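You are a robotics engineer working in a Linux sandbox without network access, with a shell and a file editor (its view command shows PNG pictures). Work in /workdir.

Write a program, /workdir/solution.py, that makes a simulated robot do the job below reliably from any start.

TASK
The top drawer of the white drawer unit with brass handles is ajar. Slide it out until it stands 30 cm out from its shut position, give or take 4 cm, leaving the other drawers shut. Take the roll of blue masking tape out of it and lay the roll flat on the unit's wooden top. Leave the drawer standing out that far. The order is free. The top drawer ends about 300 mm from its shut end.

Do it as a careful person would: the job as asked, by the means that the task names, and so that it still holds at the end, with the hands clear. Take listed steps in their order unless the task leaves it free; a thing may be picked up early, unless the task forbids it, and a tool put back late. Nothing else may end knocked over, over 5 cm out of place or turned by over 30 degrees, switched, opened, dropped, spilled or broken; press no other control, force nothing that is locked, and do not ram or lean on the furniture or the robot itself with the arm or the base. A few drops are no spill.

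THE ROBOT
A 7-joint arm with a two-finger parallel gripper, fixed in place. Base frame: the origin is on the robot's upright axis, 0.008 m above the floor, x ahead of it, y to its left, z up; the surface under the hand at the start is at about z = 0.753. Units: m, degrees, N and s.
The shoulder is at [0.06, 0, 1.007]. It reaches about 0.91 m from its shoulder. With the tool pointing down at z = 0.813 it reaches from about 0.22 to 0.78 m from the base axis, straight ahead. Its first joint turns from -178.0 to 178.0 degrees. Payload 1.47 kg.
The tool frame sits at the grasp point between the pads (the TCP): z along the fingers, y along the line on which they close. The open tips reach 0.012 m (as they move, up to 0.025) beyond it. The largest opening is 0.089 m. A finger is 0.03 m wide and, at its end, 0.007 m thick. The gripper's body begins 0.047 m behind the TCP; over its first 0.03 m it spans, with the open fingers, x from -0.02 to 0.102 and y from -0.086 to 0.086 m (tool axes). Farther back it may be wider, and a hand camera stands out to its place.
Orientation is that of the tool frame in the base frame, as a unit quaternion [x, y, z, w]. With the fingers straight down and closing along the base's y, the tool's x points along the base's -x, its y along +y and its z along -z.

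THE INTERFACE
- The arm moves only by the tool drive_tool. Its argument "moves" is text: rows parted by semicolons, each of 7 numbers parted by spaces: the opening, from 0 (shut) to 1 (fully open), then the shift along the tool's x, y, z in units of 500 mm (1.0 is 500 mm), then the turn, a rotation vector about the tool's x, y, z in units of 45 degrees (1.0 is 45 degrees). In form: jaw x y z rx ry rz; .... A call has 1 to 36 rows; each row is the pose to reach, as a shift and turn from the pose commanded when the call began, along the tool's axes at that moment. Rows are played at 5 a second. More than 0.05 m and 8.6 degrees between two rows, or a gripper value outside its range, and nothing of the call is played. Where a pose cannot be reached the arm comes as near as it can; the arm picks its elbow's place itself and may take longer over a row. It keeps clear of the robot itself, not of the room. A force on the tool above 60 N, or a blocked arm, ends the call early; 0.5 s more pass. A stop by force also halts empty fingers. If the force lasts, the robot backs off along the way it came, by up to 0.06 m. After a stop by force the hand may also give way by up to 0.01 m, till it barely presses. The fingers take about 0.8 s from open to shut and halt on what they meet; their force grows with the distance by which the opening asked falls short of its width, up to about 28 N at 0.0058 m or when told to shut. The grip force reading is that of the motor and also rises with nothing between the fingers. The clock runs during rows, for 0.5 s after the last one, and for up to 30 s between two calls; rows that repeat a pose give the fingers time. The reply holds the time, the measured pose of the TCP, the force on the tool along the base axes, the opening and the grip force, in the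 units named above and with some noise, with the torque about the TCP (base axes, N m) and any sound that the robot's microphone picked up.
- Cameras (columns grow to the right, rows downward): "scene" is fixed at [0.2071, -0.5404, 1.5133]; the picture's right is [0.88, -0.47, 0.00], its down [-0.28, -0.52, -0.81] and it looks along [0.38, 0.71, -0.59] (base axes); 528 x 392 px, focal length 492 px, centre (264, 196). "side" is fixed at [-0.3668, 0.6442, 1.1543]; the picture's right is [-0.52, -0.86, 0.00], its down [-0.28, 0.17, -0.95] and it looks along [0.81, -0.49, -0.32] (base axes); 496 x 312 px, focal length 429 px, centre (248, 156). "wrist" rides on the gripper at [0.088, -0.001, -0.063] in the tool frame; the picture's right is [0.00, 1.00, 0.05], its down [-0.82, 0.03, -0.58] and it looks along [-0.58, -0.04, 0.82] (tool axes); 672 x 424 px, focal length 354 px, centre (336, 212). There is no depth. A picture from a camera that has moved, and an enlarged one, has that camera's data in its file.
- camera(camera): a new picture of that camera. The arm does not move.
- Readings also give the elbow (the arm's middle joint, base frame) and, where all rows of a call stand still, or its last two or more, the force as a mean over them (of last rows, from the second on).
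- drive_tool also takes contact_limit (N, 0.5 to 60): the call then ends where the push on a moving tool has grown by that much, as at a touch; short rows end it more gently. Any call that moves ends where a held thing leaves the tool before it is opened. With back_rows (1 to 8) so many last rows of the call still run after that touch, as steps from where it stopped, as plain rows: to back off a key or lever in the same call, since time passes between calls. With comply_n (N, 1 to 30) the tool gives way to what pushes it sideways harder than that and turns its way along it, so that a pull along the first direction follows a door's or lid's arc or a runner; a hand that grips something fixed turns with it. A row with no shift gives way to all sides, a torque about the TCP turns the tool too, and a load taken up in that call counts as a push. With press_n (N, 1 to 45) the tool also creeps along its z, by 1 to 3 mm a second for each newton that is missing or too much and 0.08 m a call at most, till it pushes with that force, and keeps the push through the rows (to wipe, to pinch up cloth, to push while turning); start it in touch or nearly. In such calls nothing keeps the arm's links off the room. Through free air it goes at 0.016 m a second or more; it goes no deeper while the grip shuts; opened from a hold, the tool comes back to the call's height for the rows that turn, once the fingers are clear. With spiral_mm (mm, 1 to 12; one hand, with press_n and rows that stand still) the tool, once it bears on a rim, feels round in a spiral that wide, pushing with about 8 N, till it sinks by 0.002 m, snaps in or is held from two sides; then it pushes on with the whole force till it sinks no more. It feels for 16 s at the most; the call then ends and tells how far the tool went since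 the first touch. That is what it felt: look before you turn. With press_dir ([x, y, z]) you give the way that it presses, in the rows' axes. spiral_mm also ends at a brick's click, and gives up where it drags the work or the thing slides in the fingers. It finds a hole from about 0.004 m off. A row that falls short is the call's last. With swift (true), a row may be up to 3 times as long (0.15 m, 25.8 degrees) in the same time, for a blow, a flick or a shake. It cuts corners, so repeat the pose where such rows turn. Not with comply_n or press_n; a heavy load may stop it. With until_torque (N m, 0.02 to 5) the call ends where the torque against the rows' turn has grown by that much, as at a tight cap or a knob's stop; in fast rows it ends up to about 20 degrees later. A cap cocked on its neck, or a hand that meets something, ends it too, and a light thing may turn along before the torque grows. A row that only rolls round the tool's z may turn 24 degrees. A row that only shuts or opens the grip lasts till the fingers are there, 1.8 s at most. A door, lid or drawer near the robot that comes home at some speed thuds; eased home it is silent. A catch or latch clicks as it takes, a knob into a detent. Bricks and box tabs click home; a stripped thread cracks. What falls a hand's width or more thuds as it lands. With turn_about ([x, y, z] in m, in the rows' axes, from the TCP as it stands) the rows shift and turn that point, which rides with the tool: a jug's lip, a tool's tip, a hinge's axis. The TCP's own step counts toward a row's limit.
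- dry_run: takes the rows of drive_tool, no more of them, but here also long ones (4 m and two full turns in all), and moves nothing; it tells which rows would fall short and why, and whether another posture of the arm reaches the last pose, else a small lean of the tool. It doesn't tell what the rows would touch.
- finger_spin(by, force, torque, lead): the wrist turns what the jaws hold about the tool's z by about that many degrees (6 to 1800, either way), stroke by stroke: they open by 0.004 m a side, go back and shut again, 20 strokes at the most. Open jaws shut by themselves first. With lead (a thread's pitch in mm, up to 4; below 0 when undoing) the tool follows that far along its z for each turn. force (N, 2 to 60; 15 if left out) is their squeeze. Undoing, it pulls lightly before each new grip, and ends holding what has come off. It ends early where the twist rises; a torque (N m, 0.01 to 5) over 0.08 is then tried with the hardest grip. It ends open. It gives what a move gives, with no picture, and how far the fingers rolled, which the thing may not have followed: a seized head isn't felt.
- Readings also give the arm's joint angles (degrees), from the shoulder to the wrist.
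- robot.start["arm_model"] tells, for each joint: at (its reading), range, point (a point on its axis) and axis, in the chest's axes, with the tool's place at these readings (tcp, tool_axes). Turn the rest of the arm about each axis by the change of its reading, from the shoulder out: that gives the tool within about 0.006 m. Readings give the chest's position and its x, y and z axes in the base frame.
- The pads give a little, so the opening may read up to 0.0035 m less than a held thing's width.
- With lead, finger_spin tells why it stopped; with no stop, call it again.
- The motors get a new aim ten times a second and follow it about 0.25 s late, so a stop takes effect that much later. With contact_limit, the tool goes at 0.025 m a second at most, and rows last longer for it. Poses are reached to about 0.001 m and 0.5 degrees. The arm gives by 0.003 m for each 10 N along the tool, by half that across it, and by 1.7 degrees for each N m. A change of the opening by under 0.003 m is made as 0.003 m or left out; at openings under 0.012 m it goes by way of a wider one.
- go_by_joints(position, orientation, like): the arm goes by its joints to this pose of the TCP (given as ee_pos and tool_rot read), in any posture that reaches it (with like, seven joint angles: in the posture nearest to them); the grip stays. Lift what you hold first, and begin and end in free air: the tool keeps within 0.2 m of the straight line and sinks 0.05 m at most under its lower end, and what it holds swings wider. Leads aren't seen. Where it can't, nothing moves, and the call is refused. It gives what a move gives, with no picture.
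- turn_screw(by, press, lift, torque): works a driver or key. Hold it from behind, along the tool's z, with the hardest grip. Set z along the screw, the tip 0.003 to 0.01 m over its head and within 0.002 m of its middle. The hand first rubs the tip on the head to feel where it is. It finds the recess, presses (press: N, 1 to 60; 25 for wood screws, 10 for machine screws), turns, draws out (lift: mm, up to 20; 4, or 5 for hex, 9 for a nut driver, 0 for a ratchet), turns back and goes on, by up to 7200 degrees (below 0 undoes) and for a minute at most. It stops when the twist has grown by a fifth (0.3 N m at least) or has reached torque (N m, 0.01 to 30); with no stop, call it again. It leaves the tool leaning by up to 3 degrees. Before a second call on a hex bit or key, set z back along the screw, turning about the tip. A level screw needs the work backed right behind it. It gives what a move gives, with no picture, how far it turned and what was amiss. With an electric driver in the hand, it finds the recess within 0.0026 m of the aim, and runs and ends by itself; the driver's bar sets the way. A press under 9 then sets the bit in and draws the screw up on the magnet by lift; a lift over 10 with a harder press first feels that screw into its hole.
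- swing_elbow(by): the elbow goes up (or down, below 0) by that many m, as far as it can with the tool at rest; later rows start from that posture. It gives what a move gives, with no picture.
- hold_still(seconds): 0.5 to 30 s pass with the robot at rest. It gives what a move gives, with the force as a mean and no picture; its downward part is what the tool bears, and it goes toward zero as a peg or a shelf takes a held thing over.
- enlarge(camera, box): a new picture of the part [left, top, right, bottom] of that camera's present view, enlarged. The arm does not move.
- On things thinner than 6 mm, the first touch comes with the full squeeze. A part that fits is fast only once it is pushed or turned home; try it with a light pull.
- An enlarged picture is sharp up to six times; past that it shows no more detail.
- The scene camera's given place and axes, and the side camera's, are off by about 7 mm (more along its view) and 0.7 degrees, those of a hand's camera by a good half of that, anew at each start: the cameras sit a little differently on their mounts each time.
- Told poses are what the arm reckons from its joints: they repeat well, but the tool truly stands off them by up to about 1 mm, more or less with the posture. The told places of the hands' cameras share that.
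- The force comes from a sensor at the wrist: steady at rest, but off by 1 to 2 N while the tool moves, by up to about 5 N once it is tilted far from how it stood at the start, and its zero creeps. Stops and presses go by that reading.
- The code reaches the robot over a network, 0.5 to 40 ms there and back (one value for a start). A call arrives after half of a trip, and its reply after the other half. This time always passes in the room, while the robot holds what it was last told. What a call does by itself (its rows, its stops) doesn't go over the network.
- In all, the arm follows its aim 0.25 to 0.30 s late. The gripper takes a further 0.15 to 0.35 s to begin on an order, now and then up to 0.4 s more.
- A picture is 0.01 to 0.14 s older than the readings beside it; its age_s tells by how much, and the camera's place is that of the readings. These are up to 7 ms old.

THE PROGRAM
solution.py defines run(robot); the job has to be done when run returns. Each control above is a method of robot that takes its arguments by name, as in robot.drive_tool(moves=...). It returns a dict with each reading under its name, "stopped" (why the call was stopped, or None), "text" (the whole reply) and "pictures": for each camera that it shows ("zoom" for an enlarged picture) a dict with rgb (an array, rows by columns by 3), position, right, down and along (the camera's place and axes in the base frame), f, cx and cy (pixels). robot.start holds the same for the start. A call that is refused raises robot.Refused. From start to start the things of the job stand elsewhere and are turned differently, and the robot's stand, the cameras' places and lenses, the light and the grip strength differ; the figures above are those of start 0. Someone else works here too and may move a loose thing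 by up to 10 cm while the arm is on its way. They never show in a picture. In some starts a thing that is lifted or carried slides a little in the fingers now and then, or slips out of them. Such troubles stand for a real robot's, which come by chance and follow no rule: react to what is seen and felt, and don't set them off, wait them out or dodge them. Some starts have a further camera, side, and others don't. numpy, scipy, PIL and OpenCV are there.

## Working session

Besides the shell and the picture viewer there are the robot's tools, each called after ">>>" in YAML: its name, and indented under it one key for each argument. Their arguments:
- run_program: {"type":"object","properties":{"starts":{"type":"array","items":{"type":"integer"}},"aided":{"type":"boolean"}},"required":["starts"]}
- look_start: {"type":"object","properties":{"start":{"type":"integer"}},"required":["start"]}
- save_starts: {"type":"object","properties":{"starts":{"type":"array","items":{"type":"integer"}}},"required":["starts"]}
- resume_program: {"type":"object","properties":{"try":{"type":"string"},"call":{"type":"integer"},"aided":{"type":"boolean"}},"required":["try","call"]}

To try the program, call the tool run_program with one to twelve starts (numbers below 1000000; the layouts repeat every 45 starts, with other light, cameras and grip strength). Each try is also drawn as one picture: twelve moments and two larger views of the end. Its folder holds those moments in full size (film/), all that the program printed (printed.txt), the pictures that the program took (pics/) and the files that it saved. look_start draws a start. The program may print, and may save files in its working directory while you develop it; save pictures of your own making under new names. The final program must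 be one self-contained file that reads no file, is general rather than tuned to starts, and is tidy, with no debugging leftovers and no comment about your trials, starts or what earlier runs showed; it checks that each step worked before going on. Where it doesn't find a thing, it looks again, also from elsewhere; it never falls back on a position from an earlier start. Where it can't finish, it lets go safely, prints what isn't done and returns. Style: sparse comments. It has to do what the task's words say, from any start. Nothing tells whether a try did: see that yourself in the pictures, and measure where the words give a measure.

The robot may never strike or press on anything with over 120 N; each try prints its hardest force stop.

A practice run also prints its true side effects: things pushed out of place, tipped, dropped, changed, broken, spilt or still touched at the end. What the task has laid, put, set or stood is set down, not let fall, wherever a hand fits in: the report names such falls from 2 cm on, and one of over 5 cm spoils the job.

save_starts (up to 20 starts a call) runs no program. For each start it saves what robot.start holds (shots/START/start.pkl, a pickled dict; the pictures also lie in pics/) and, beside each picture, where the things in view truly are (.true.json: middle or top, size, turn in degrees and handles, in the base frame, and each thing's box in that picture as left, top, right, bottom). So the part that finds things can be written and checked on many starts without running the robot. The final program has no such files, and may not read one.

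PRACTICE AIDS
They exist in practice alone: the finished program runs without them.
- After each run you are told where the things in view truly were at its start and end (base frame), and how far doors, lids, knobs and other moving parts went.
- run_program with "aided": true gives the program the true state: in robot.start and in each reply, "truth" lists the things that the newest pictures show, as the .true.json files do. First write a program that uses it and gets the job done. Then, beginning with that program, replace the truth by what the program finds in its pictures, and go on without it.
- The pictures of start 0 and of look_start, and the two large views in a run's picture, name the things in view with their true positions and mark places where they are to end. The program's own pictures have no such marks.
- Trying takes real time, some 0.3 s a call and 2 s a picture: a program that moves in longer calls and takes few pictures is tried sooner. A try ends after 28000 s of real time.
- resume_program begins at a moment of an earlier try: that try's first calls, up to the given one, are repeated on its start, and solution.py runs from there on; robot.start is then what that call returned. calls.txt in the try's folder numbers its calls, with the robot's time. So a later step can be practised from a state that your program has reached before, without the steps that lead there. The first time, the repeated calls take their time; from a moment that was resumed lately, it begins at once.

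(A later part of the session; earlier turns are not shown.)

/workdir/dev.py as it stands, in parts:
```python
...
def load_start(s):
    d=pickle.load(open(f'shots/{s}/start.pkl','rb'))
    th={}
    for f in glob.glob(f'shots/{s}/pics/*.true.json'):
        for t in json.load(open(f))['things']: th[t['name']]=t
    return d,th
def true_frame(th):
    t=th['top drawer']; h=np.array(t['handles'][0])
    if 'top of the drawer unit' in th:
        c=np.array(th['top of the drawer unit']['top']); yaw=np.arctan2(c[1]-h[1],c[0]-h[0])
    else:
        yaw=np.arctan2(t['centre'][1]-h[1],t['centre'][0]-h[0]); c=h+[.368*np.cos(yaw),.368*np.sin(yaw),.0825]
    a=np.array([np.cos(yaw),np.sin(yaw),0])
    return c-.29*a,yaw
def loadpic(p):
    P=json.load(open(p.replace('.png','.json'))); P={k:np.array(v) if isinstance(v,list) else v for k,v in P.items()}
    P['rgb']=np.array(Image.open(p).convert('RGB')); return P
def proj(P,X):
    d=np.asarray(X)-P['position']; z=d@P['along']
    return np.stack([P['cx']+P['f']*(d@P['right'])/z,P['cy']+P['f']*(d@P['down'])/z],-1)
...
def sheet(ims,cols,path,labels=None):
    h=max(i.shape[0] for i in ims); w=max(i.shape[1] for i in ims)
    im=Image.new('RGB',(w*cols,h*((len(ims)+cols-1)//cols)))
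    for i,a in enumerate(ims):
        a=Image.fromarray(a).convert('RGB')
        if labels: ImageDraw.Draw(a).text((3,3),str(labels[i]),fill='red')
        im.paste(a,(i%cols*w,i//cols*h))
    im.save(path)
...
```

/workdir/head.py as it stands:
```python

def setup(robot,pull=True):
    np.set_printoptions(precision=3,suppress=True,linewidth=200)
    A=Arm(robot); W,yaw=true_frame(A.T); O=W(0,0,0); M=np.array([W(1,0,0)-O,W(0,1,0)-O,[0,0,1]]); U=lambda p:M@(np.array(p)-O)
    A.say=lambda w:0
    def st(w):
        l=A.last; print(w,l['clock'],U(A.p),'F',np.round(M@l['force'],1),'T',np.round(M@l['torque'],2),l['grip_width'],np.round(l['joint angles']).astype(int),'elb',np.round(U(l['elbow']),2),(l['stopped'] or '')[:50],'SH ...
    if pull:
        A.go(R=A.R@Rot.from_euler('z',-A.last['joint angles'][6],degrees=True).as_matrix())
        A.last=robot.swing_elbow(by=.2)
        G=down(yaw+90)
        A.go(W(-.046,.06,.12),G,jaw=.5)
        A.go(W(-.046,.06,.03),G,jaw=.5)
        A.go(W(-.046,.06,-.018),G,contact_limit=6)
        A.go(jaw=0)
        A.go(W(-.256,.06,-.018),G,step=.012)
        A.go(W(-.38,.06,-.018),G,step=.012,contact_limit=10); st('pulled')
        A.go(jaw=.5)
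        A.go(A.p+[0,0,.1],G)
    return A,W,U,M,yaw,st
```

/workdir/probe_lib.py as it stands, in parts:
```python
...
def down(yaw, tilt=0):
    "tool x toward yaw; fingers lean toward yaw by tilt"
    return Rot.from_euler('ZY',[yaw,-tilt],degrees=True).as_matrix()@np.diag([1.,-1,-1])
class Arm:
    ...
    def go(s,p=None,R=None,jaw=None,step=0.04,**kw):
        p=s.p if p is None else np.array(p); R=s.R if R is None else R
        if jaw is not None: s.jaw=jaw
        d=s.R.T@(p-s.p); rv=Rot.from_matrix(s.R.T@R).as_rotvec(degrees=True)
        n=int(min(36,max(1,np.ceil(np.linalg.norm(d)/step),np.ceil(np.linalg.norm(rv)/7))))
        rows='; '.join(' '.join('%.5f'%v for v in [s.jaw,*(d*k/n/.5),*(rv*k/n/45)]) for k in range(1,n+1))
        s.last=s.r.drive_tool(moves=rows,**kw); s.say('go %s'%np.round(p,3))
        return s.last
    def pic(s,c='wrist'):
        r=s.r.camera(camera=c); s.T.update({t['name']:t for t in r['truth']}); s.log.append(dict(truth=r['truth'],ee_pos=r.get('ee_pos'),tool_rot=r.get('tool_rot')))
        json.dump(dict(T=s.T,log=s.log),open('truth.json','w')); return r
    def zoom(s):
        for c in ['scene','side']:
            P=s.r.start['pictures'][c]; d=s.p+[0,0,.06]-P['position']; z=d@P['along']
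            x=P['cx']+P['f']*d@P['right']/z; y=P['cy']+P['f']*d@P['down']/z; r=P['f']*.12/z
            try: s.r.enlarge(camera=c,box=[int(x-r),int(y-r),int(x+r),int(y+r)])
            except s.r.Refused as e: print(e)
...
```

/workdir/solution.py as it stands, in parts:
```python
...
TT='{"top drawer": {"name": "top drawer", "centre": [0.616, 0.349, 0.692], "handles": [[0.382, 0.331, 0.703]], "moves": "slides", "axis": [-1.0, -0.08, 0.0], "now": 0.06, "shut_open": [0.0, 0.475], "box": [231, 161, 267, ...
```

View /workdir/runs/015_start3/film.png

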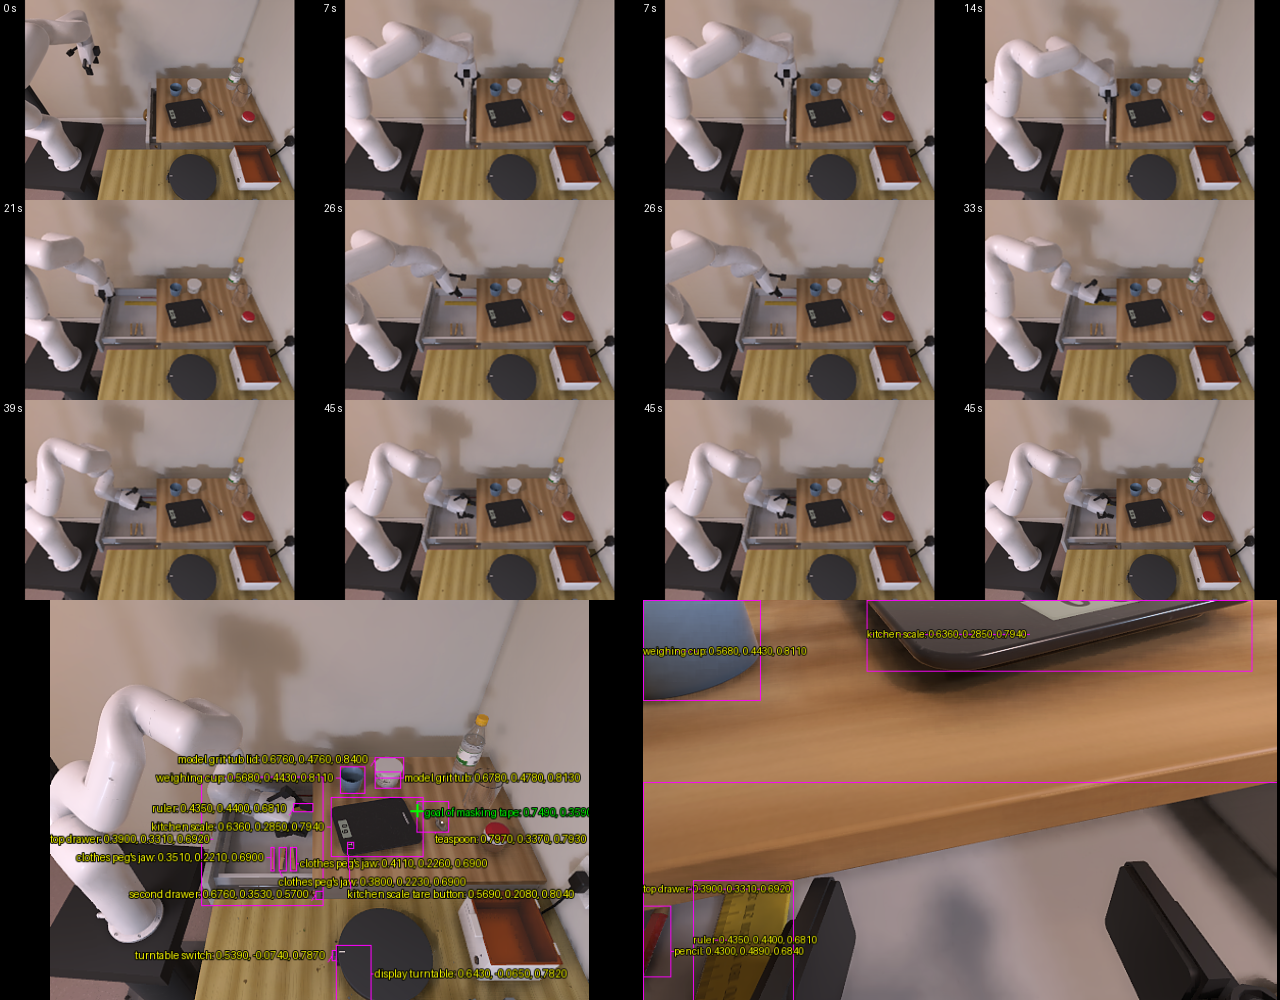

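```bash
cd /workdir && python - <<'EOF'
from dev import *; from kin import *
d,th=load_start(3); K=Kin(d)
p,R,P=K.fk(np.array([55,20,15,139,-100,75,157.]))
ims=[]
for f in sorted(glob.glob('runs/014_start3/pics/*zoom.png')):
    Q=loadpic(f); im=Q['rgb'].copy()
    for s in np.arange(0,.31,.05):
        for u in (-.05,0,.05,.1):
            uv=proj(Q,p+R@[u,0,.025-s]); cv2.circle(im,tuple(uv.astype(int)),2,(255,0,0) if u else (0,255,0),-1)
    ims.append(im)
ims.append(np.array(Image.open('runs/015_start3/film/09_45s.png').convert('RGB')))
ims.append(np.array(Image.open('runs/015_start3/film/07_33s.png').convert('RGB')))
sheet(ims,2,'pics/z.png')
EOF
```

```text
(no output)
```

View /workdir/pics/z.png

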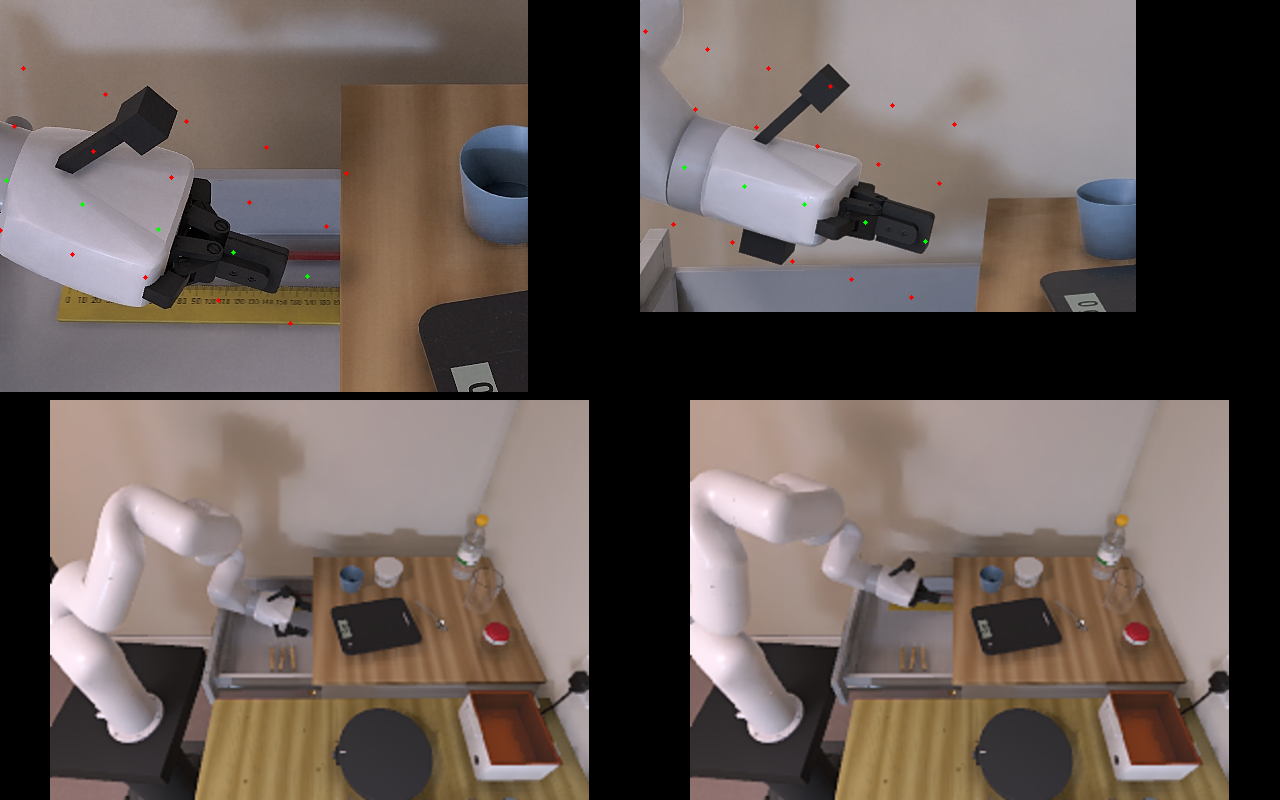

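```bash
cd /workdir && cat probe_lib.py head.py - > solution.py <<'EOF'
def run(robot):
    robot.start['truth']=list(json.loads(TT).values())
    A,W,U,M,yaw,st=setup(robot,False)
    az=-10; A.jaw=0
    def pose(x,y,z,l):
        R=down(yaw+az,l); return W(x,y,z)-R@[-.015,0,.025],R
    A.go(A.p,down(yaw+az,45))
    x=-.02
    for l in (45,55,60,65,70,74,78,82):
        A.go(*pose(x,-.012,-.074,l),contact_limit=4); st('pre %d'%l)
        if A.last['stopped']: break
        A.go(*pose(.13,-.012,-.074,l),contact_limit=3,step=.004); st('in')
        c=U(A.p+A.R@[-.015,0,.025]); print('  corner',c); x=c[0]-.015
        A.pic()
        A.go(*pose(x,-.012,-.074,l))
EOF
python - <<'EOF'
from dev import *
d,th=load_start(3)
open('/workdir/solution.py','a').write('TT=%r\n'%json.dumps({k:th[k] for k in ('top drawer','top of the drawer unit')}))
EOF
```

```text
(no output)
```

>>> resume_program:
  try: "014_start3"
  call: 22
  aided: true

```text
start 3: the program ran to its end; ended at 76 s after 33 calls; force stops 0; side effects: the hand isn't clear of masking tape; picture: runs/016_start3/film.png
truly, at the start (base frame, m): top drawer middle [0.616, 0.349, 0.692], slid to 0.06 (shut 0.0, open 0.475); top of the drawer unit top [0.749, 0.359, 0.785], turned -86.0 degrees
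truly, at the end (base frame, m): top drawer middle [0.363, 0.329, 0.692], slid to 0.3143 (shut 0.0, open 0.475); top of the drawer unit top [0.749, 0.359, 0.785], turned -86.0 degrees; weighing cup middle [0.568, 0.443, 0.811], turned -67.0 degrees; ruler middle [0.408, 0.438, 0.681], turned 3.0 degrees; kitchen scale middle [0.636, 0.285, 0.794], turned -74.0 degrees; kitchen scale tare button middle [0.569, 0.208, 0.804], slid to -0.0 (shut 0.0, open 0.002); clothes peg's jaw middle [0.384, 0.224, 0.69], turned to -0.0 degrees (shut 0.0, open 14.0); clothes peg's jaw middle [0.353, 0.221, 0.69], turned to -0.0 degrees (shut 0.0, open 14.0); pencil middle [0.403, 0.487, 0.684], turned 4.0 degrees; clothes peg's jaw middle [0.324, 0.219, 0.69], turned to -0.0 degrees (shut 0.0, open 14.0); second drawer middle [0.676, 0.353, 0.57], slid to 0.0 (shut 0.0, open 0.475); model grit tub middle [0.678, 0.478, 0.813], turned -39.0 degrees; model grit tub lid middle [0.676, 0.476, 0.84], turned -39.0 degrees; teaspoon middle [0.797, 0.337, 0.793], turned -60.0 degrees; turntable switch middle [0.539, -0.074, 0.787], turned to -7.0 degrees (shut -7.0, open 7.0); display turntable middle [0.643, -0.065, 0.782], turned -86.0 degrees
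truly, parts that move: top drawer slides from 0 (shut) to 475 (open) mm: 60 at the start, 60 to 314.3 on the way, 314.3 at the end; clothes peg's jaw turns from 0 (shut) to 14 (open) degrees: -0 at the start, -0 to -0 on the way, -0 at the end; clothes peg's jaw turns from 0 (shut) to 14 (open) degrees: -0 at the start, -0 to -0 on the way, -0 at the end; clothes peg's jaw turns from 0 (shut) to 14 (open) degrees: -0 at the start, -0 to -0 on the way, -0 at the end; kitchen scale tare button slides from 0 (shut) to 2 (open) mm: -0 at the start, -0 to -0 on the way, -0 at the end; second drawer slides from 0 (shut) to 475 (open) mm: 0 at the start, 0 to 0 on the way, 0 at the end; turntable switch turns from -7 (shut) to 7 (open) degrees: -7 at the start, -7 to -7 on the way, -7 at the end
1  -0.048] F [ 0.1 -0.   0.2] T [0.01 0.02 0.  ] 0.0 [  43   31   12  130 -107   52  155] elb [-0.28 -0.17  0.45]  
in 50.4 [ 0.015 -0.01  -0.047] F [0.  0.2 0.2] T [-0.01 -0.02 -0.04] 0.0 [  41   33   11  126 -109   50  153] elb [-0.27 -0.18  0.44] stopped in row 9: the force on the tool changed by 
  corner [ 0.027 -0.012 -0.074]
pre 60 51.9 [-0.002 -0.01  -0.049] F [-0.3  0.3  0.2] T [-0.01 -0.02 -0.03] 0.0 [  45   34   11  129 -110   58  158] elb [-0.27 -0.16  0.44]  
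in 54.0 [ 0.019 -0.009 -0.049] F [-0.7 -0.2  0. ] T [ 0.01 -0.05  0.02] 0.0 [  43   35   10  126 -112   56  157] elb [-0.27 -0.17  0.43] stopped in row 7: the force on the tool changed by 
  corner [ 0.032 -0.011 -0.074]
pre 65 56.4 [ 0.001 -0.01  -0.051] F [0.  0.2 0.3] T [ 0.    0.01 -0.02] 0.0 [  47   37   11  128 -112   64  162] elb [-0.27 -0.15  0.43]  
in 58.4 [ 0.023 -0.01  -0.051] F [-0.7 -0.5  1. ] T [ 0.05 -0.    0.03] 0.0 [  45   38   10  126 -114   62  160] elb [-0.26 -0.15  0.42] stopped in row 7: the force on the tool changed by 
  corner [ 0.039 -0.013 -0.075]
pre 70 60.0 [ 0.006 -0.009 -0.051] F [0.3 0.1 0.1] T [ 0.01 -0.01 -0.01] 0.0 [  49   40   10  127 -113   70  164] elb [-0.27 -0.14  0.41]  
in 62.0 [ 0.027 -0.009 -0.052] F [-0.6 -0.4  0.8] T [ 0.04 -0.    0.02] 0.0 [  48   41    9  125 -115   68  163] elb [-0.26 -0.14  0.41] stopped in row 7: the force on the tool changed by 
  corner [ 0.045 -0.012 -0.074]
pre 74 63.7 [ 0.01  -0.008 -0.052] F [0.  0.1 0.3] T [ 0.01 -0.   -0.01] 0.0 [  51   42    9  126 -114   75  166] elb [-0.27 -0.13  0.4 ]  
in 65.6 [ 0.029 -0.01  -0.053] F [0.  0.2 0.2] T [-0.   -0.01 -0.03] 0.0 [  49   43    8  124 -116   73  165] elb [-0.26 -0.13  0.4 ] stopped in row 7: the force on the tool changed by 
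  corner [ 0.049 -0.013 -0.074]
pre 78 67.3 [ 0.014 -0.008 -0.054] F [0.  0.3 0.3] T [ 0.01 -0.   -0.03] 0.0 [  52   46    9  124 -114   79  167] elb [-0.27 -0.12  0.39]  
in 69.5 [ 0.038 -0.009 -0.055] F [ 0.4 -0.1 -0.5] T [-0.   -0.02 -0.02] 0.0 [  50   47    8  121 -116   77  166] elb [-0.26 -0.12  0.38] stopped in row 8: the force on the tool changed by 
  corner [ 0.059 -0.013 -0.075]
pre 82 71.2 [ 0.021 -0.007 -0.057] F [0.1 0.3 0.3] T [ 0.    0.01 -0.05] 0.0 [  53   49    8  122 -115   83  169] elb [-0.26 -0.11  0.38]  
in 74.2 [ 0.06  -0.007 -0.057] F [-1.2 -0.6  0.5] T [ 0.04 -0.04  0.06] 0.0 [  51   50    6  118 -118   80  167] elb [-0.25 -0.11  0.37] stopped in row 12: the force on the tool changed b 
  corner [ 0.082 -0.011 -0.075]
```

```bash
cd /workdir && cat probe_lib.py head.py - > solution.py <<'EOF'
def path(A,poses,**kw):
    rows='; '.join(' '.join('%.5f'%v for v in [A.jaw,*(A.R.T@(p-A.p)/.5),*(Rot.from_matrix(A.R.T@R).as_rotvec(degrees=True)/45)]) for p,R in poses)
    A.last=A.r.drive_tool(moves=rows,**kw)
def run(robot):
    robot.start['truth']=list(json.loads(TT).values())
    A,W,U,M,yaw,st=setup(robot,False)
    az=-10; A.jaw=0
    def pose(x,y,z):
        l=np.interp(x,[0,.02,.035,.045,.055],[45,60,72,78,82])
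        R=down(yaw+az,l); return W(x,y,z)-R@[-.015,0,.025],R
    cor=lambda:U(A.p+A.R@[-.015,0,.025])
    A.go(*pose(.079,-.015,-.075),contact_limit=3); st('in')
    A.go(*pose(.079,-.015,-.09),contact_limit=3,step=.002); st('touch'); c=cor(); print(c)
    A.go(press_n=5,press_dir=list(A.R.T@[0,0,-1.])); st('press'); print(cor())
    for a,b in((.075,.05),(.047,.02),(.016,-.03),(-.035,-.09)):
        c=cor()
        path(A,[pose(x,c[1],c[2]) for x in np.linspace(a,b,10)],press_n=5,press_dir=list(A.R.T@[0,0,-1.])); st('drag'); print(cor()); A.pic()
        if 'masking tape' in A.T: print(U(A.T['masking tape']['centre']))
        if A.last['stopped']: break
    A.go(A.p+[0,0,.01])
EOF
python - <<'EOF'
from dev import *
d,th=load_start(3)
open('/workdir/solution.py','a').write('TT=%r\n'%json.dumps({k:th[k] for k in ('top drawer','top of the drawer unit')}))
EOF
tail -3 runs/016_start3/calls.txt
```

```text
53 74.2 s drive_tool
54 74.2 s camera
55 75.7 s drive_tool
```

>>> resume_program:
  try: "016_start3"
  call: 55
  aided: true

```text
start 3: the program ran to its end; ended at 90 s after 12 calls; force stops 0; side effects: the hand isn't clear of drawers drawer4; picture: runs/017_start3/film.png
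truly, at the start (base frame, m): top drawer middle [0.616, 0.349, 0.692], slid to 0.06 (shut 0.0, open 0.475); top of the drawer unit top [0.749, 0.359, 0.785], turned -86.0 degrees
truly, at the end (base frame, m): top drawer middle [0.363, 0.329, 0.692], slid to 0.3145 (shut 0.0, open 0.475); top of the drawer unit top [0.749, 0.359, 0.785], turned -86.0 degrees; clothes peg's jaw middle [0.384, 0.224, 0.69], turned to -0.0 degrees (shut 0.0, open 14.0); clothes peg's jaw middle [0.352, 0.221, 0.69], turned to -0.0 degrees (shut 0.0, open 14.0); clothes peg middle [0.382, 0.23, 0.683], turned -78.0 degrees; clothes peg middle [0.352, 0.228, 0.683], turned -90.0 degrees; clothes peg's jaw middle [0.324, 0.219, 0.69], turned to -0.0 degrees (shut 0.0, open 14.0); clothes peg middle [0.322, 0.226, 0.683], turned -81.0 degrees; ruler middle [0.407, 0.438, 0.681], turned 3.0 degrees; pencil middle [0.402, 0.487, 0.684], turned 4.0 degrees; kitchen scale tare button middle [0.569, 0.208, 0.804], slid to -0.0 (shut 0.0, open 0.002); weighing cup middle [0.568, 0.443, 0.811], turned -67.0 degrees; kitchen scale middle [0.636, 0.285, 0.794], turned -74.0 degrees; second drawer middle [0.676, 0.353, 0.57], slid to 0.0 (shut 0.0, open 0.475); model grit tub middle [0.678, 0.478, 0.813], turned -39.0 degrees; model grit tub lid middle [0.676, 0.476, 0.84], turned -39.0 degrees
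truly, parts that move: top drawer slides from 0 (shut) to 475 (open) mm: 60 at the start, 60 to 314.5 on the way, 314.5 at the end; clothes peg's jaw turns from 0 (shut) to 14 (open) degrees: -0 at the start, -0 to -0 on the way, -0 at the end; clothes peg's jaw turns from 0 (shut) to 14 (open) degrees: -0 at the start, -0 to -0 on the way, -0 at the end; clothes peg's jaw turns from 0 (shut) to 14 (open) degrees: -0 at the start, -0 to -0 on the way, -0 at the end; kitchen scale tare button slides from 0 (shut) to 2 (open) mm: -0 at the start, -0 to -0 on the way, -0 at the end; second drawer slides from 0 (shut) to 475 (open) mm: 0 at the start, 0 to 0 on the way, 0 at the end; turntable switch turns from -7 (shut) to 7 (open) degrees: -7 at the start, -7 to -7 on the way, -7 at the end; clothes peg's jaw turns from 0 (shut) to 14 (open) degrees: -0 at the start, -0 to -0 on the way, -0 at the end
in 76.8 [ 0.057 -0.011 -0.056] F [-0.1  0.2  0.3] T [ 0.01 -0.01 -0.02] 0.0 [  51   50    6  118 -118   80  168] elb [-0.25 -0.12  0.37]  
touch 78.4 [ 0.058 -0.011 -0.062] F [-0.6  0.1  1.1] T [0.03 0.1  0.  ] 0.0 [  51   51    6  118 -119   80  168] elb [-0.25 -0.11  0.37] stopped in row 5: the force on the tool changed by 
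[ 0.08  -0.015 -0.081]
press 79.1 [ 0.058 -0.011 -0.063] F [-0.1 -0.3  3.9] T [0.1  0.31 0.01] 0.0 [  51   51    6  118 -119   80  168] elb [-0.25 -0.11  0.37]  
[ 0.08  -0.015 -0.081]
drag 81.7 [ 0.027 -0.011 -0.064] F [0.1 0.4 0.6] T [ 0.02  0.01 -0.05] 0.0 [  52   49    8  121 -116   82  168] elb [-0.26 -0.11  0.37]  
[ 0.049 -0.015 -0.082]
drag 84.3 [ 0.003 -0.012 -0.077] F [0.  0.4 0.2] T [-0.   -0.01 -0.04] 0.0 [  43   39   12  126 -113   60  161] elb [-0.26 -0.16  0.42]  
[ 0.017 -0.014 -0.102]
drag 86.9 [-0.036 -0.013 -0.077] F [ 1.9 -0.   3.7] T [-0.02 -0.08 -0.03] 0.0 [  37   32   15  130 -105   45  152] elb [-0.26 -0.19  0.44]  
[-0.029 -0.014 -0.105]
drag 89.5 [-0.096 -0.013 -0.077] F [ 3.  -0.   5.3] T [-0.01 -0.11 -0.02] 0.0 [  41   29   19  137 -102   49  156] elb [-0.28 -0.18  0.45]  
[-0.089 -0.014 -0.105]
```

```bash
cd /workdir && cat > tt.py <<'EOF'
from dev import *
import sys
d,th=load_start(int(sys.argv[1]))
open('/workdir/solution.py','a').write('TT=%r\n'%json.dumps({k:th[k] for k in ('top drawer','top of the drawer unit')}))
EOF
cat >> head.py <<'EOF'
def path(A,poses,**kw):
    rows='; '.join(' '.join('%.5f'%v for v in [A.jaw,*(A.R.T@(p-A.p)/.5),*(Rot.from_matrix(A.R.T@R).as_rotvec(degrees=True)/45)]) for p,R in poses)
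    A.last=A.r.drive_tool(moves=rows,**kw)
EOF
cat probe_lib.py head.py - > solution.py <<'EOF'
def run(robot):
    robot.start['truth']=list(json.loads(TT).values())
    A,W,U,M,yaw,st=setup(robot,False)
    az=-10; A.jaw=0
    def pose(x,y,z):
        l=np.interp(x,[0,.02,.035,.045,.055],[45,60,72,78,82])
        R=down(yaw+az,l); return W(x,y,z)-R@[-.015,0,.025],R
    cor=lambda:U(A.p+A.R@[-.015,0,.025])
    for k in range(8):
        A.go(A.p-.003*M[0],step=.001); st('drag'); print(cor())
    path(A,[pose(x,-.012,-.075) for x in np.linspace(.055,-.06,20)],contact_limit=5); st('out')
    A.go(W(-.1,0,.1),down(yaw,20)); A.go(W(-.16,0,.06),down(yaw+170,-25),jaw=1); A.pic(); print(U(A.T['masking tape']['centre']))
EOF
python tt.py 3; tail -12 runs/017_start3/calls.txt | head -4
```

```text
56 76.8 s drive_tool
57 78.4 s drive_tool
58 79.1 s drive_tool
59 81.7 s drive_tool
```

>>> resume_program:
  try: "017_start3"
  call: 58
  aided: true

```text
start 3: the program ran to its end; ended at 100 s after 12 calls; force stops 0; side effects: none; picture: runs/018_start3/film.png
truly, at the start (base frame, m): top drawer middle [0.616, 0.349, 0.692], slid to 0.06 (shut 0.0, open 0.475); top of the drawer unit top [0.749, 0.359, 0.785], turned -86.0 degrees
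truly, at the end (base frame, m): top drawer middle [0.363, 0.329, 0.692], slid to 0.3142 (shut 0.0, open 0.475); masking tape middle [0.586, 0.331, 0.692], turned -80.0 degrees; top of the drawer unit top [0.749, 0.359, 0.785], turned -86.0 degrees; clothes peg's jaw middle [0.324, 0.219, 0.69], turned to -0.0 degrees (shut 0.0, open 14.0); clothes peg's jaw middle [0.353, 0.221, 0.69], turned to -0.0 degrees (shut 0.0, open 14.0); clothes peg middle [0.323, 0.226, 0.683], turned -81.0 degrees; clothes peg middle [0.353, 0.228, 0.683], turned -90.0 degrees; clothes peg's jaw middle [0.384, 0.224, 0.69], turned to -0.0 degrees (shut 0.0, open 14.0); clothes peg middle [0.383, 0.23, 0.683], turned -78.0 degrees; ruler middle [0.408, 0.438, 0.681], turned 3.0 degrees; pencil middle [0.403, 0.487, 0.684], turned 4.0 degrees; kitchen scale tare button middle [0.569, 0.208, 0.804], slid to -0.0 (shut 0.0, open 0.002); weighing cup middle [0.568, 0.443, 0.811], turned -67.0 degrees; kitchen scale middle [0.636, 0.285, 0.794], turned -74.0 degrees; model grit tub lid middle [0.676, 0.476, 0.84], turned -39.0 degrees; model grit tub middle [0.678, 0.478, 0.813], turned -39.0 degrees
truly, parts that move: top drawer slides from 0 (shut) to 475 (open) mm: 60 at the start, 60 to 314.5 on the way, 314.2 at the end; kitchen scale tare button slides from 0 (shut) to 2 (open) mm: -0 at the start, -0 to -0 on the way, -0 at the end; clothes peg's jaw turns from 0 (shut) to 14 (open) degrees: -0 at the start, -0 to -0 on the way, -0 at the end; clothes peg's jaw turns from 0 (shut) to 14 (open) degrees: -0 at the start, -0 to -0 on the way, -0 at the end; clothes peg's jaw turns from 0 (shut) to 14 (open) degrees: -0 at the start, -0 to -0 on the way, -0 at the end; second drawer slides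 from 0 (shut) to 475 (open) mm: 0 at the start, 0 to 0 on the way, 0 at the end; turntable switch turns from -7 (shut) to 7 (open) degrees: -7 at the start, -7 to -7 on the way, -7 at the end; clothes peg's jaw turns from 0 (shut) to 14 (open) degrees: -0 at the start, -0 to -0 on the way, -0 at the end
drag 80.3 [ 0.056 -0.011 -0.062] F [2.6 0.2 4.7] T [ 0.    0.28 -0.03] 0.0 [  51   51    6  118 -118   80  168] elb [-0.25 -0.11  0.37]  
[ 0.078 -0.015 -0.081]
drag 81.4 [ 0.053 -0.011 -0.062] F [2.5 0.2 4.3] T [ 0.01  0.23 -0.03] 0.0 [  51   51    6  118 -118   80  168] elb [-0.25 -0.11  0.37]  
[ 0.076 -0.015 -0.081]
drag 82.6 [ 0.05  -0.011 -0.062] F [ 2.  -0.5  3.5] T [0.05 0.2  0.01] 0.0 [  51   51    6  119 -118   81  168] elb [-0.25 -0.11  0.37]  
[ 0.072 -0.015 -0.081]
drag 83.7 [ 0.048 -0.011 -0.062] F [ 2.7 -0.4  4.4] T [ 0.04  0.25 -0.01] 0.0 [  51   50    6  119 -118   81  168] elb [-0.25 -0.11  0.37]  
[ 0.07  -0.015 -0.081]
drag 84.9 [ 0.044 -0.011 -0.062] F [ 2.  -0.3  3.8] T [ 0.06  0.23 -0.04] 0.0 [  52   50    6  120 -118   81  168] elb [-0.25 -0.11  0.37]  
[ 0.066 -0.015 -0.081]
drag 86.0 [ 0.041 -0.011 -0.062] F [ 2.2 -0.4  4. ] T [ 0.04  0.23 -0.03] 0.0 [  52   50    7  120 -117   82  169] elb [-0.25 -0.11  0.37]  
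[ 0.063 -0.015 -0.081]
drag 87.2 [ 0.037 -0.011 -0.062] F [ 2.1 -0.3  4. ] T [-0.01  0.24  0.01] 0.0 [  52   50    7  120 -117   82  169] elb [-0.25 -0.11  0.37]  
[ 0.06  -0.015 -0.081]
drag 88.3 [ 0.034 -0.011 -0.062] F [ 2.3 -0.2  3.8] T [ 0.04  0.21 -0.01] 0.0 [  52   50    7  121 -117   82  169] elb [-0.26 -0.11  0.37]  
[ 0.056 -0.015 -0.081]
out 93.4 [-0.068 -0.011 -0.048] F [0.  0.1 0.7] T [ 0.01  0.03 -0.01] 0.0 [ 39  25  17 136 -99  46 150] elb [-0.29 -0.2   0.46]  
[ 0.125 -0.016 -0.093]
```

```bash
cd /workdir
cat probe_lib.py head.py - > solution.py <<'EOF'
def run(robot):
    robot.start['truth']=list(json.loads(TT).values())
    A,W,U,M,yaw,st=setup(robot,False)
    az=-5; A.jaw=0
    def pose(x,y,z):
        l=np.interp(x,[0,.02,.035,.045,.055],[45,60,72,77,79])
        R=down(yaw+az,l); return W(x,y,z)-R@[-.015,0,.025],R
    cor=lambda:U(A.p+A.R@[-.015,0,.025])
    A.go(*pose(.05,-.012,-.078),contact_limit=3); st('pre')
    A.go(*pose(.08,-.012,-.078),contact_limit=3,step=.003); st('in'); c=cor(); print(c)
    A.go(*pose(c[0]-.001,-.012,-.09),contact_limit=3,step=.002); st('touch'); c=cor(); print(c)
    A.go(press_n=4,press_dir=list(A.R.T@[0,0,-1.])); st('press'); print(cor())
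    for k in range(3):
        A.go(A.p-.003*M[0],step=.001); st('drag'); print(cor())
    c=cor()
    path(A,[pose(x,c[1],c[2]) for x in np.linspace(c[0]-.004,-.03,25)],press_n=4,press_dir=list(A.R.T@[0,0,-1.])); st('drag'); print(cor())
    A.go(A.p+[0,0,.01]); A.go(A.p-.03*M[0]+[0,0,.03])
    A.go(W(-.1,0,.1),down(yaw,20)); A.go(W(-.16,0,.06),down(yaw+170,-25),jaw=1); A.pic(); print(U(A.T['masking tape']['centre']))
EOF
python tt.py 3
```

```text
(no output)
```

>>> resume_program:
  try: "016_start3"
  call: 55
  aided: true

```text
start 3: the program ran to its end; ended at 100 s after 13 calls; force stops 0; side effects: none; picture: runs/019_start3/film.png
truly, at the start (base frame, m): top drawer middle [0.616, 0.349, 0.692], slid to 0.06 (shut 0.0, open 0.475); top of the drawer unit top [0.749, 0.359, 0.785], turned -86.0 degrees
truly, at the end (base frame, m): top drawer middle [0.363, 0.329, 0.692], slid to 0.3143 (shut 0.0, open 0.475); masking tape middle [0.481, 0.324, 0.692], turned -80.0 degrees; top of the drawer unit top [0.749, 0.359, 0.785], turned -86.0 degrees; clothes peg's jaw middle [0.324, 0.219, 0.69], turned to -0.0 degrees (shut 0.0, open 14.0); clothes peg's jaw middle [0.353, 0.221, 0.69], turned to -0.0 degrees (shut 0.0, open 14.0); clothes peg middle [0.323, 0.226, 0.683], turned -81.0 degrees; clothes peg middle [0.353, 0.228, 0.683], turned -90.0 degrees; clothes peg's jaw middle [0.384, 0.224, 0.69], turned to -0.0 degrees (shut 0.0, open 14.0); clothes peg middle [0.383, 0.23, 0.683], turned -78.0 degrees; ruler middle [0.408, 0.438, 0.681], turned 3.0 degrees; pencil middle [0.403, 0.487, 0.684], turned 4.0 degrees; kitchen scale tare button middle [0.569, 0.208, 0.804], slid to -0.0 (shut 0.0, open 0.002); weighing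 cup middle [0.568, 0.443, 0.811], turned -67.0 degrees; kitchen scale middle [0.636, 0.285, 0.794], turned -74.0 degrees; model grit tub lid middle [0.676, 0.476, 0.84], turned -39.0 degrees; model grit tub middle [0.678, 0.478, 0.813], turned -39.0 degrees
truly, parts that move: top drawer slides from 0 (shut) to 475 (open) mm: 60 at the start, 60 to 314.3 on the way, 314.3 at the end; kitchen scale tare button slides from 0 (shut) to 2 (open) mm: -0 at the start, -0 to -0 on the way, -0 at the end; clothes peg's jaw turns from 0 (shut) to 14 (open) degrees: -0 at the start, -0 to -0 on the way, -0 at the end; clothes peg's jaw turns from 0 (shut) to 14 (open) degrees: -0 at the start, -0 to -0 on the way, -0 at the end; clothes peg's jaw turns from 0 (shut) to 14 (open) degrees: -0 at the start, -0 to -0 on the way, -0 at the end; second drawer slides from 0 (shut) to 475 (open) mm: 0 at the start, 0 to 0 on the way, 0 at the end; turntable switch turns from -7 (shut) to 7 (open) degrees: -7 at the start, -7 to -7 on the way, -7 at the end
pre 76.9 [ 0.029 -0.01  -0.058] F [0.1 0.1 0.5] T [ 0.    0.02 -0.01] 0.0 [  51   45    7  126 -122   77  170] elb [-0.26 -0.12  0.39]  
in 79.6 [ 0.055 -0.01  -0.058] F [ 0.2  0.2 -0.3] T [-0.01 -0.03 -0.02] 0.0 [  49   47    5  122 -124   75  168] elb [-0.25 -0.13  0.38] stopped in row 10: the force on the tool changed b 
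[ 0.076 -0.012 -0.078]
touch 81.1 [ 0.054 -0.009 -0.062] F [-0.3  0.1  0.9] T [-0.   -0.03 -0.03] 0.0 [  50   48    5  121 -124   76  168] elb [-0.25 -0.12  0.38] stopped in row 5: the force on the tool changed by 
[ 0.075 -0.011 -0.081]
press 81.9 [ 0.054 -0.01  -0.062] F [-0.1  0.6  2.8] T [ 0.01 -0.08 -0.01] 0.0 [  50   48    5  122 -124   76  169] elb [-0.25 -0.12  0.38]  
[ 0.076 -0.012 -0.081]
drag 83.0 [ 0.051 -0.01  -0.062] F [ 0.5 -0.   3.5] T [ 0.01 -0.06 -0.03] 0.0 [  50   48    6  122 -124   77  169] elb [-0.25 -0.12  0.38]  
[ 0.073 -0.013 -0.082]
drag 84.2 [ 0.049 -0.011 -0.062] F [0.5 0.1 3.2] T [ 0.   -0.08 -0.03] 0.0 [  50   48    6  122 -123   77  169] elb [-0.25 -0.12  0.38]  
[ 0.07  -0.013 -0.081]
drag 85.3 [ 0.046 -0.01  -0.062] F [ 0.1 -0.3  3. ] T [ 0.   -0.07 -0.02] 0.0 [  50   48    6  122 -123   77  169] elb [-0.25 -0.12  0.38]  
[ 0.067 -0.012 -0.081]
drag 90.9 [-0.036 -0.012 -0.053] F [0.  0.  0.6] T [-0.   -0.02  0.  ] 0.0 [  38   27   13  133 -108   40  149] elb [-0.28 -0.2   0.46]  
[-0.029 -0.013 -0.082]
[ 0.02  -0.015 -0.093]
```

```bash
cd /workdir
python - <<'EOF'
from dev import *
np.set_printoptions(precision=3,suppress=True,linewidth=200)
for s in range(30):
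    d,th=load_start(s); O,yaw=true_frame(th)
    print(s,np.round(d['joint angles']).astype(int),np.round(d['ee_pos'],2),O,round(np.degrees(yaw)),th.get('top of the drawer unit',{}).get('size'),round(d['pictures']['wrist']['f']))
EOF
for r in runs/008_* runs/010_*; do sed -n 2,3p $r/log.txt | cut -c1-170 | head -1; done
```

```text
0 [-97 -47  62 118  40  89 134] [ 0.46 -0.08  1.03] [0.513 0.268 0.771] -6 [0.44, 0.54] 354
1 [-99 -47  62 119  40  88 132] [ 0.45 -0.09  1.03] [0.495 0.289 0.783] 5 [0.44, 0.54] 375
2 [  70  -25   -1  139    0   66 -111] [0.18 0.32 0.98] [0.483 0.367 0.768] 7 [0.44, 0.54] 355
3 [  80  -16    0  128    0   68 -100] [0.12 0.39 1.  ] [0.46  0.337 0.785] 4 [0.44, 0.54] 362
4 [  54  -18    1  125    0   73 -126] [0.28 0.32 1.03] [0.48  0.241 0.768] -1 [0.44, 0.54] 417
5 [  69   -5    2  121    0   64 -109] [0.2  0.42 0.98] [0.503 0.209 0.786] -2 [0.44, 0.54] 427
6 [  49  -16    1  119    0   76 -130] [0.31 0.31 1.05] [0.498 0.255 0.774] -4 [0.44, 0.54] 424
7 [  85  -39  -66  127  -36   75 -144] [0.46 0.04 0.97] [ 0.504 -0.228  0.784] -48 [0.44, 0.54] 440
8 [ 84 -15   0 126   0  69 -96] [0.1  0.4  1.01] [0.485 0.289 0.769] 0 [0.44, 0.54] 388
9 [  66  -22  -34  129  -13   70 -142] [0.4  0.17 1.  ] [0.514 0.256 0.777] -4 [0.44, 0.54] 390
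10 [  38    1    2  100    0   78 -140] [0.43 0.31 1.06] [0.553 0.221 0.774] -1 [0.44, 0.54] 384
11 [  46   -2    1  114    0   68 -133] [0.38 0.34 1.  ] [0.547 0.254 0.775] -5 [0.44, 0.54] 429
12 [ -84   37  101  116  -37   76 -150] [0.52 0.01 0.98] [ 0.523 -0.172  0.771] -49 [0.44, 0.54] 352
13 [  85  -41  -60  118  -35   86 -145] [0.46 0.03 1.04] [ 0.513 -0.175  0.785] -47 [0.44, 0.54] 432
14 [  45    2    1  102    0   76 -134] [0.4  0.35 1.04] [0.534 0.277 0.774] 4 [0.44, 0.54] 438
15 [  46  -26   -5  140   -2   67 -137] [0.32 0.22 0.98] [0.547 0.282 0.779] -1 None 433
16 [-38 -14  12 123   3  71 152] [ 0.43 -0.17  1.02] [0.557 0.229 0.782] -4 [0.44, 0.54] 354
17 [-28 -22   5 125   2  77 157] [ 0.4  -0.13  1.05] [ 0.59  -0.166  0.781] -41 [0.44, 0.54] 353
18 [  92  -43  -62  120  -38   85 -138] [0.46 0.07 1.02] [0.522 0.22  0.779] -7 [0.44, 0.54] 424
19 [-34   1  -3 106   0  73 144] [ 0.45 -0.29  1.03] [ 0.572 -0.211  0.785] -48 [0.44, 0.54] 408
20 [  31    2    6  109    0   69 -144] [0.45 0.29 1.  ] [0.507 0.219 0.776] -2 [0.44, 0.54] 357
21 [  30    1    4  108    0   71 -146] [0.46 0.27 1.01] [0.527 0.27  0.788] 4 [0.44, 0.54] 385
22 [  64  -16    0  132    0   63 -116] [0.23 0.35 0.97] [0.554 0.267 0.772] -1 [0.44, 0.54] 350
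23 [  39   -1    1  115    0   66 -140] [0.42 0.3  0.98] [0.525 0.341 0.774] 3 [0.44, 0.54] 386
24 [  68  -35  -43  129  -24   79 -144] [0.41 0.08 1.03] [0.48  0.327 0.77 ] 7 [0.44, 0.54] 352
25 [-29 -22   5 125   2  77 155] [ 0.39 -0.14  1.05] [0.531 0.22  0.781] -6 [0.44, 0.54] 385
26 [-70 -13   0 130   0  64 110] [ 0.2  -0.38  0.98] [ 0.529 -0.184  0.783] -42 [0.44, 0.54] 418
27 [  72    4    0  112    0   64 -107] [0.2  0.47 0.97] [0.509 0.243 0.768] 0 [0.44, 0.54] 416
28 [ 84 -24   1 136   0  68 -96] [0.09 0.35 0.99] [0.481 0.341 0.777] 5 [0.44, 0.54] 434
29 [-96 -50  64 122  44  86 134] [ 0.46 -0.07  1.  ] [0.484 0.287 0.778] -1 [0.44, 0.54] 352
swing 5.6 [0.3943, 0.2768, 0.9795] F [-0.3, -0.3, 0.0] g 0.0889 0.1 [30.9, -7.1, 8.3, 122.6, 1.2, 64.6, -1.0] elb 1.304 None []
swing 5.5 [0.4299, 0.3177, 1.0176] F [0.0, 0.0, 0.2] g 0.0888 0.1 [38.4, 2.0, 2.2, 106.2, 0.0, 71.9, -0.1] elb 1.298 None []
swing 5.8 [0.4605, -0.0526, 1.0158] F [0.1, 0.2, -0.1] g 0.0887 0.0 [-47.2, -17.7, 35.0, 123.5, 10.9, 71.5, 28.7] elb 1.299 None []
swing 5.6 [0.4592, -0.0627, 1.061] F [-0.1, 0.0, 0.1] g 0.0888 0.1 [-56.4, -19.9, 40.1, 116.3, 12.7, 79.5, 23.3] elb 1.2961 None []
swing 5.8 [0.5149, 0.0267, 1.0173] F [-0.1, -0.1, -0.2] g 0.0888 0.1 [65.2, -8.4, -58.4, 113.2, -7.7, 71.4, -18.2] elb 1.3009 None []
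swing 5.6 [0.463, 0.2664, 0.9741] F [-0.3, -0.2, 0.4] g 0.089 0.0 [26.9, 2.5, 6.6, 112.8, -0.2, 64.8, -0.2] elb 1.297 None []
swing 5.6 [0.4131, 0.1247, 1.0608] F [-0.2, -0.3, -0.1] g 0.0888 0.1 [36.1, -20.9, -13.8, 121.6, -5.0, 78.9, -19.9] elb 1.299 None []
swing 5.0 [0.3334, -0.3922, 0.966] F [0.0, 0.1, -0.3] g 0.0887 0.2 [-54.0, 1.7, -1.1, 115.1, -0.1, 63.1, -0.1] elb 1.298 None []
swing 4.7 [0.1678, 0.3636, 0.9867] F [-0.2, 0.1, 0.2] g 0.0888 0.0 [57.9, -18.7, 14.0, 132.0, 5.0, 66.2, -4.7] elb 1.3011 None []
swing 5.4 [0.4508, -0.1071, 1.0393] F [0.1, 0.1, 0.0] g 0.0888 0.0 [-60.7, -19.1, 39.3, 119.6, 12.2, 75.7, 22.2] elb 1.2971 None []
swing 5.8 [0.4502, -0.1065, 1.0283] F [-0.3, -0.2, -0.3] g 0.0888 0.1 [-31.4, -14.6, 14.3, 121.5, 4.0, 72.9, 31.4] elb 1.3029 None []
swing 5.6 [0.449, 0.0919, 0.9806] F [0.2, 0.4, -0.1] g 0.0888 0.1 [51.4, -16.8, -34.8, 128.7, -10.4, 65.8, -21.8] elb 1.3 None []
swing 5.4 [0.3688, 0.121, 1.0142] F [-0.1, 0.0, 0.0] g 0.0888 0.1 [38.3, -29.6, -13.8, 135.9, -7.1, 73.1, -15.5] elb 1.2869 None []
swing 4.6 [0.2275, 0.4311, 0.9836] F [0.1, -0.1, 0.1] g 0.0888 0.1 [63.5, -1.7, 5.1, 116.1, 0.2, 65.8, -0.2] elb 1.3011 None []
swing 5.7 [0.4488, 0.1109, 1.004] F [0.1, -0.1, 0.1] g 0.0888 0.0 [56.2, -17.3, -36.1, 124.9, -10.7, 69.6, -21.3] elb 1.299 None []
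swing 5.2 [0.3157, -0.2979, 1.0292] F [0.0, -0.1, -0.1] g 0.0889 0.0 [-32.2, -17.3, -15.0, 123.8, -4.8, 73.0, 4.5] elb 1.302 None []
swing 5.6 [0.4559, 0.0822, 0.9679] F [0.4, 0.2, 0.0] g 0.0889 0.0 [52.6, -15.7, -37.9, 129.5, -10.6, 63.5, -21.8] elb 1.3 None []
```

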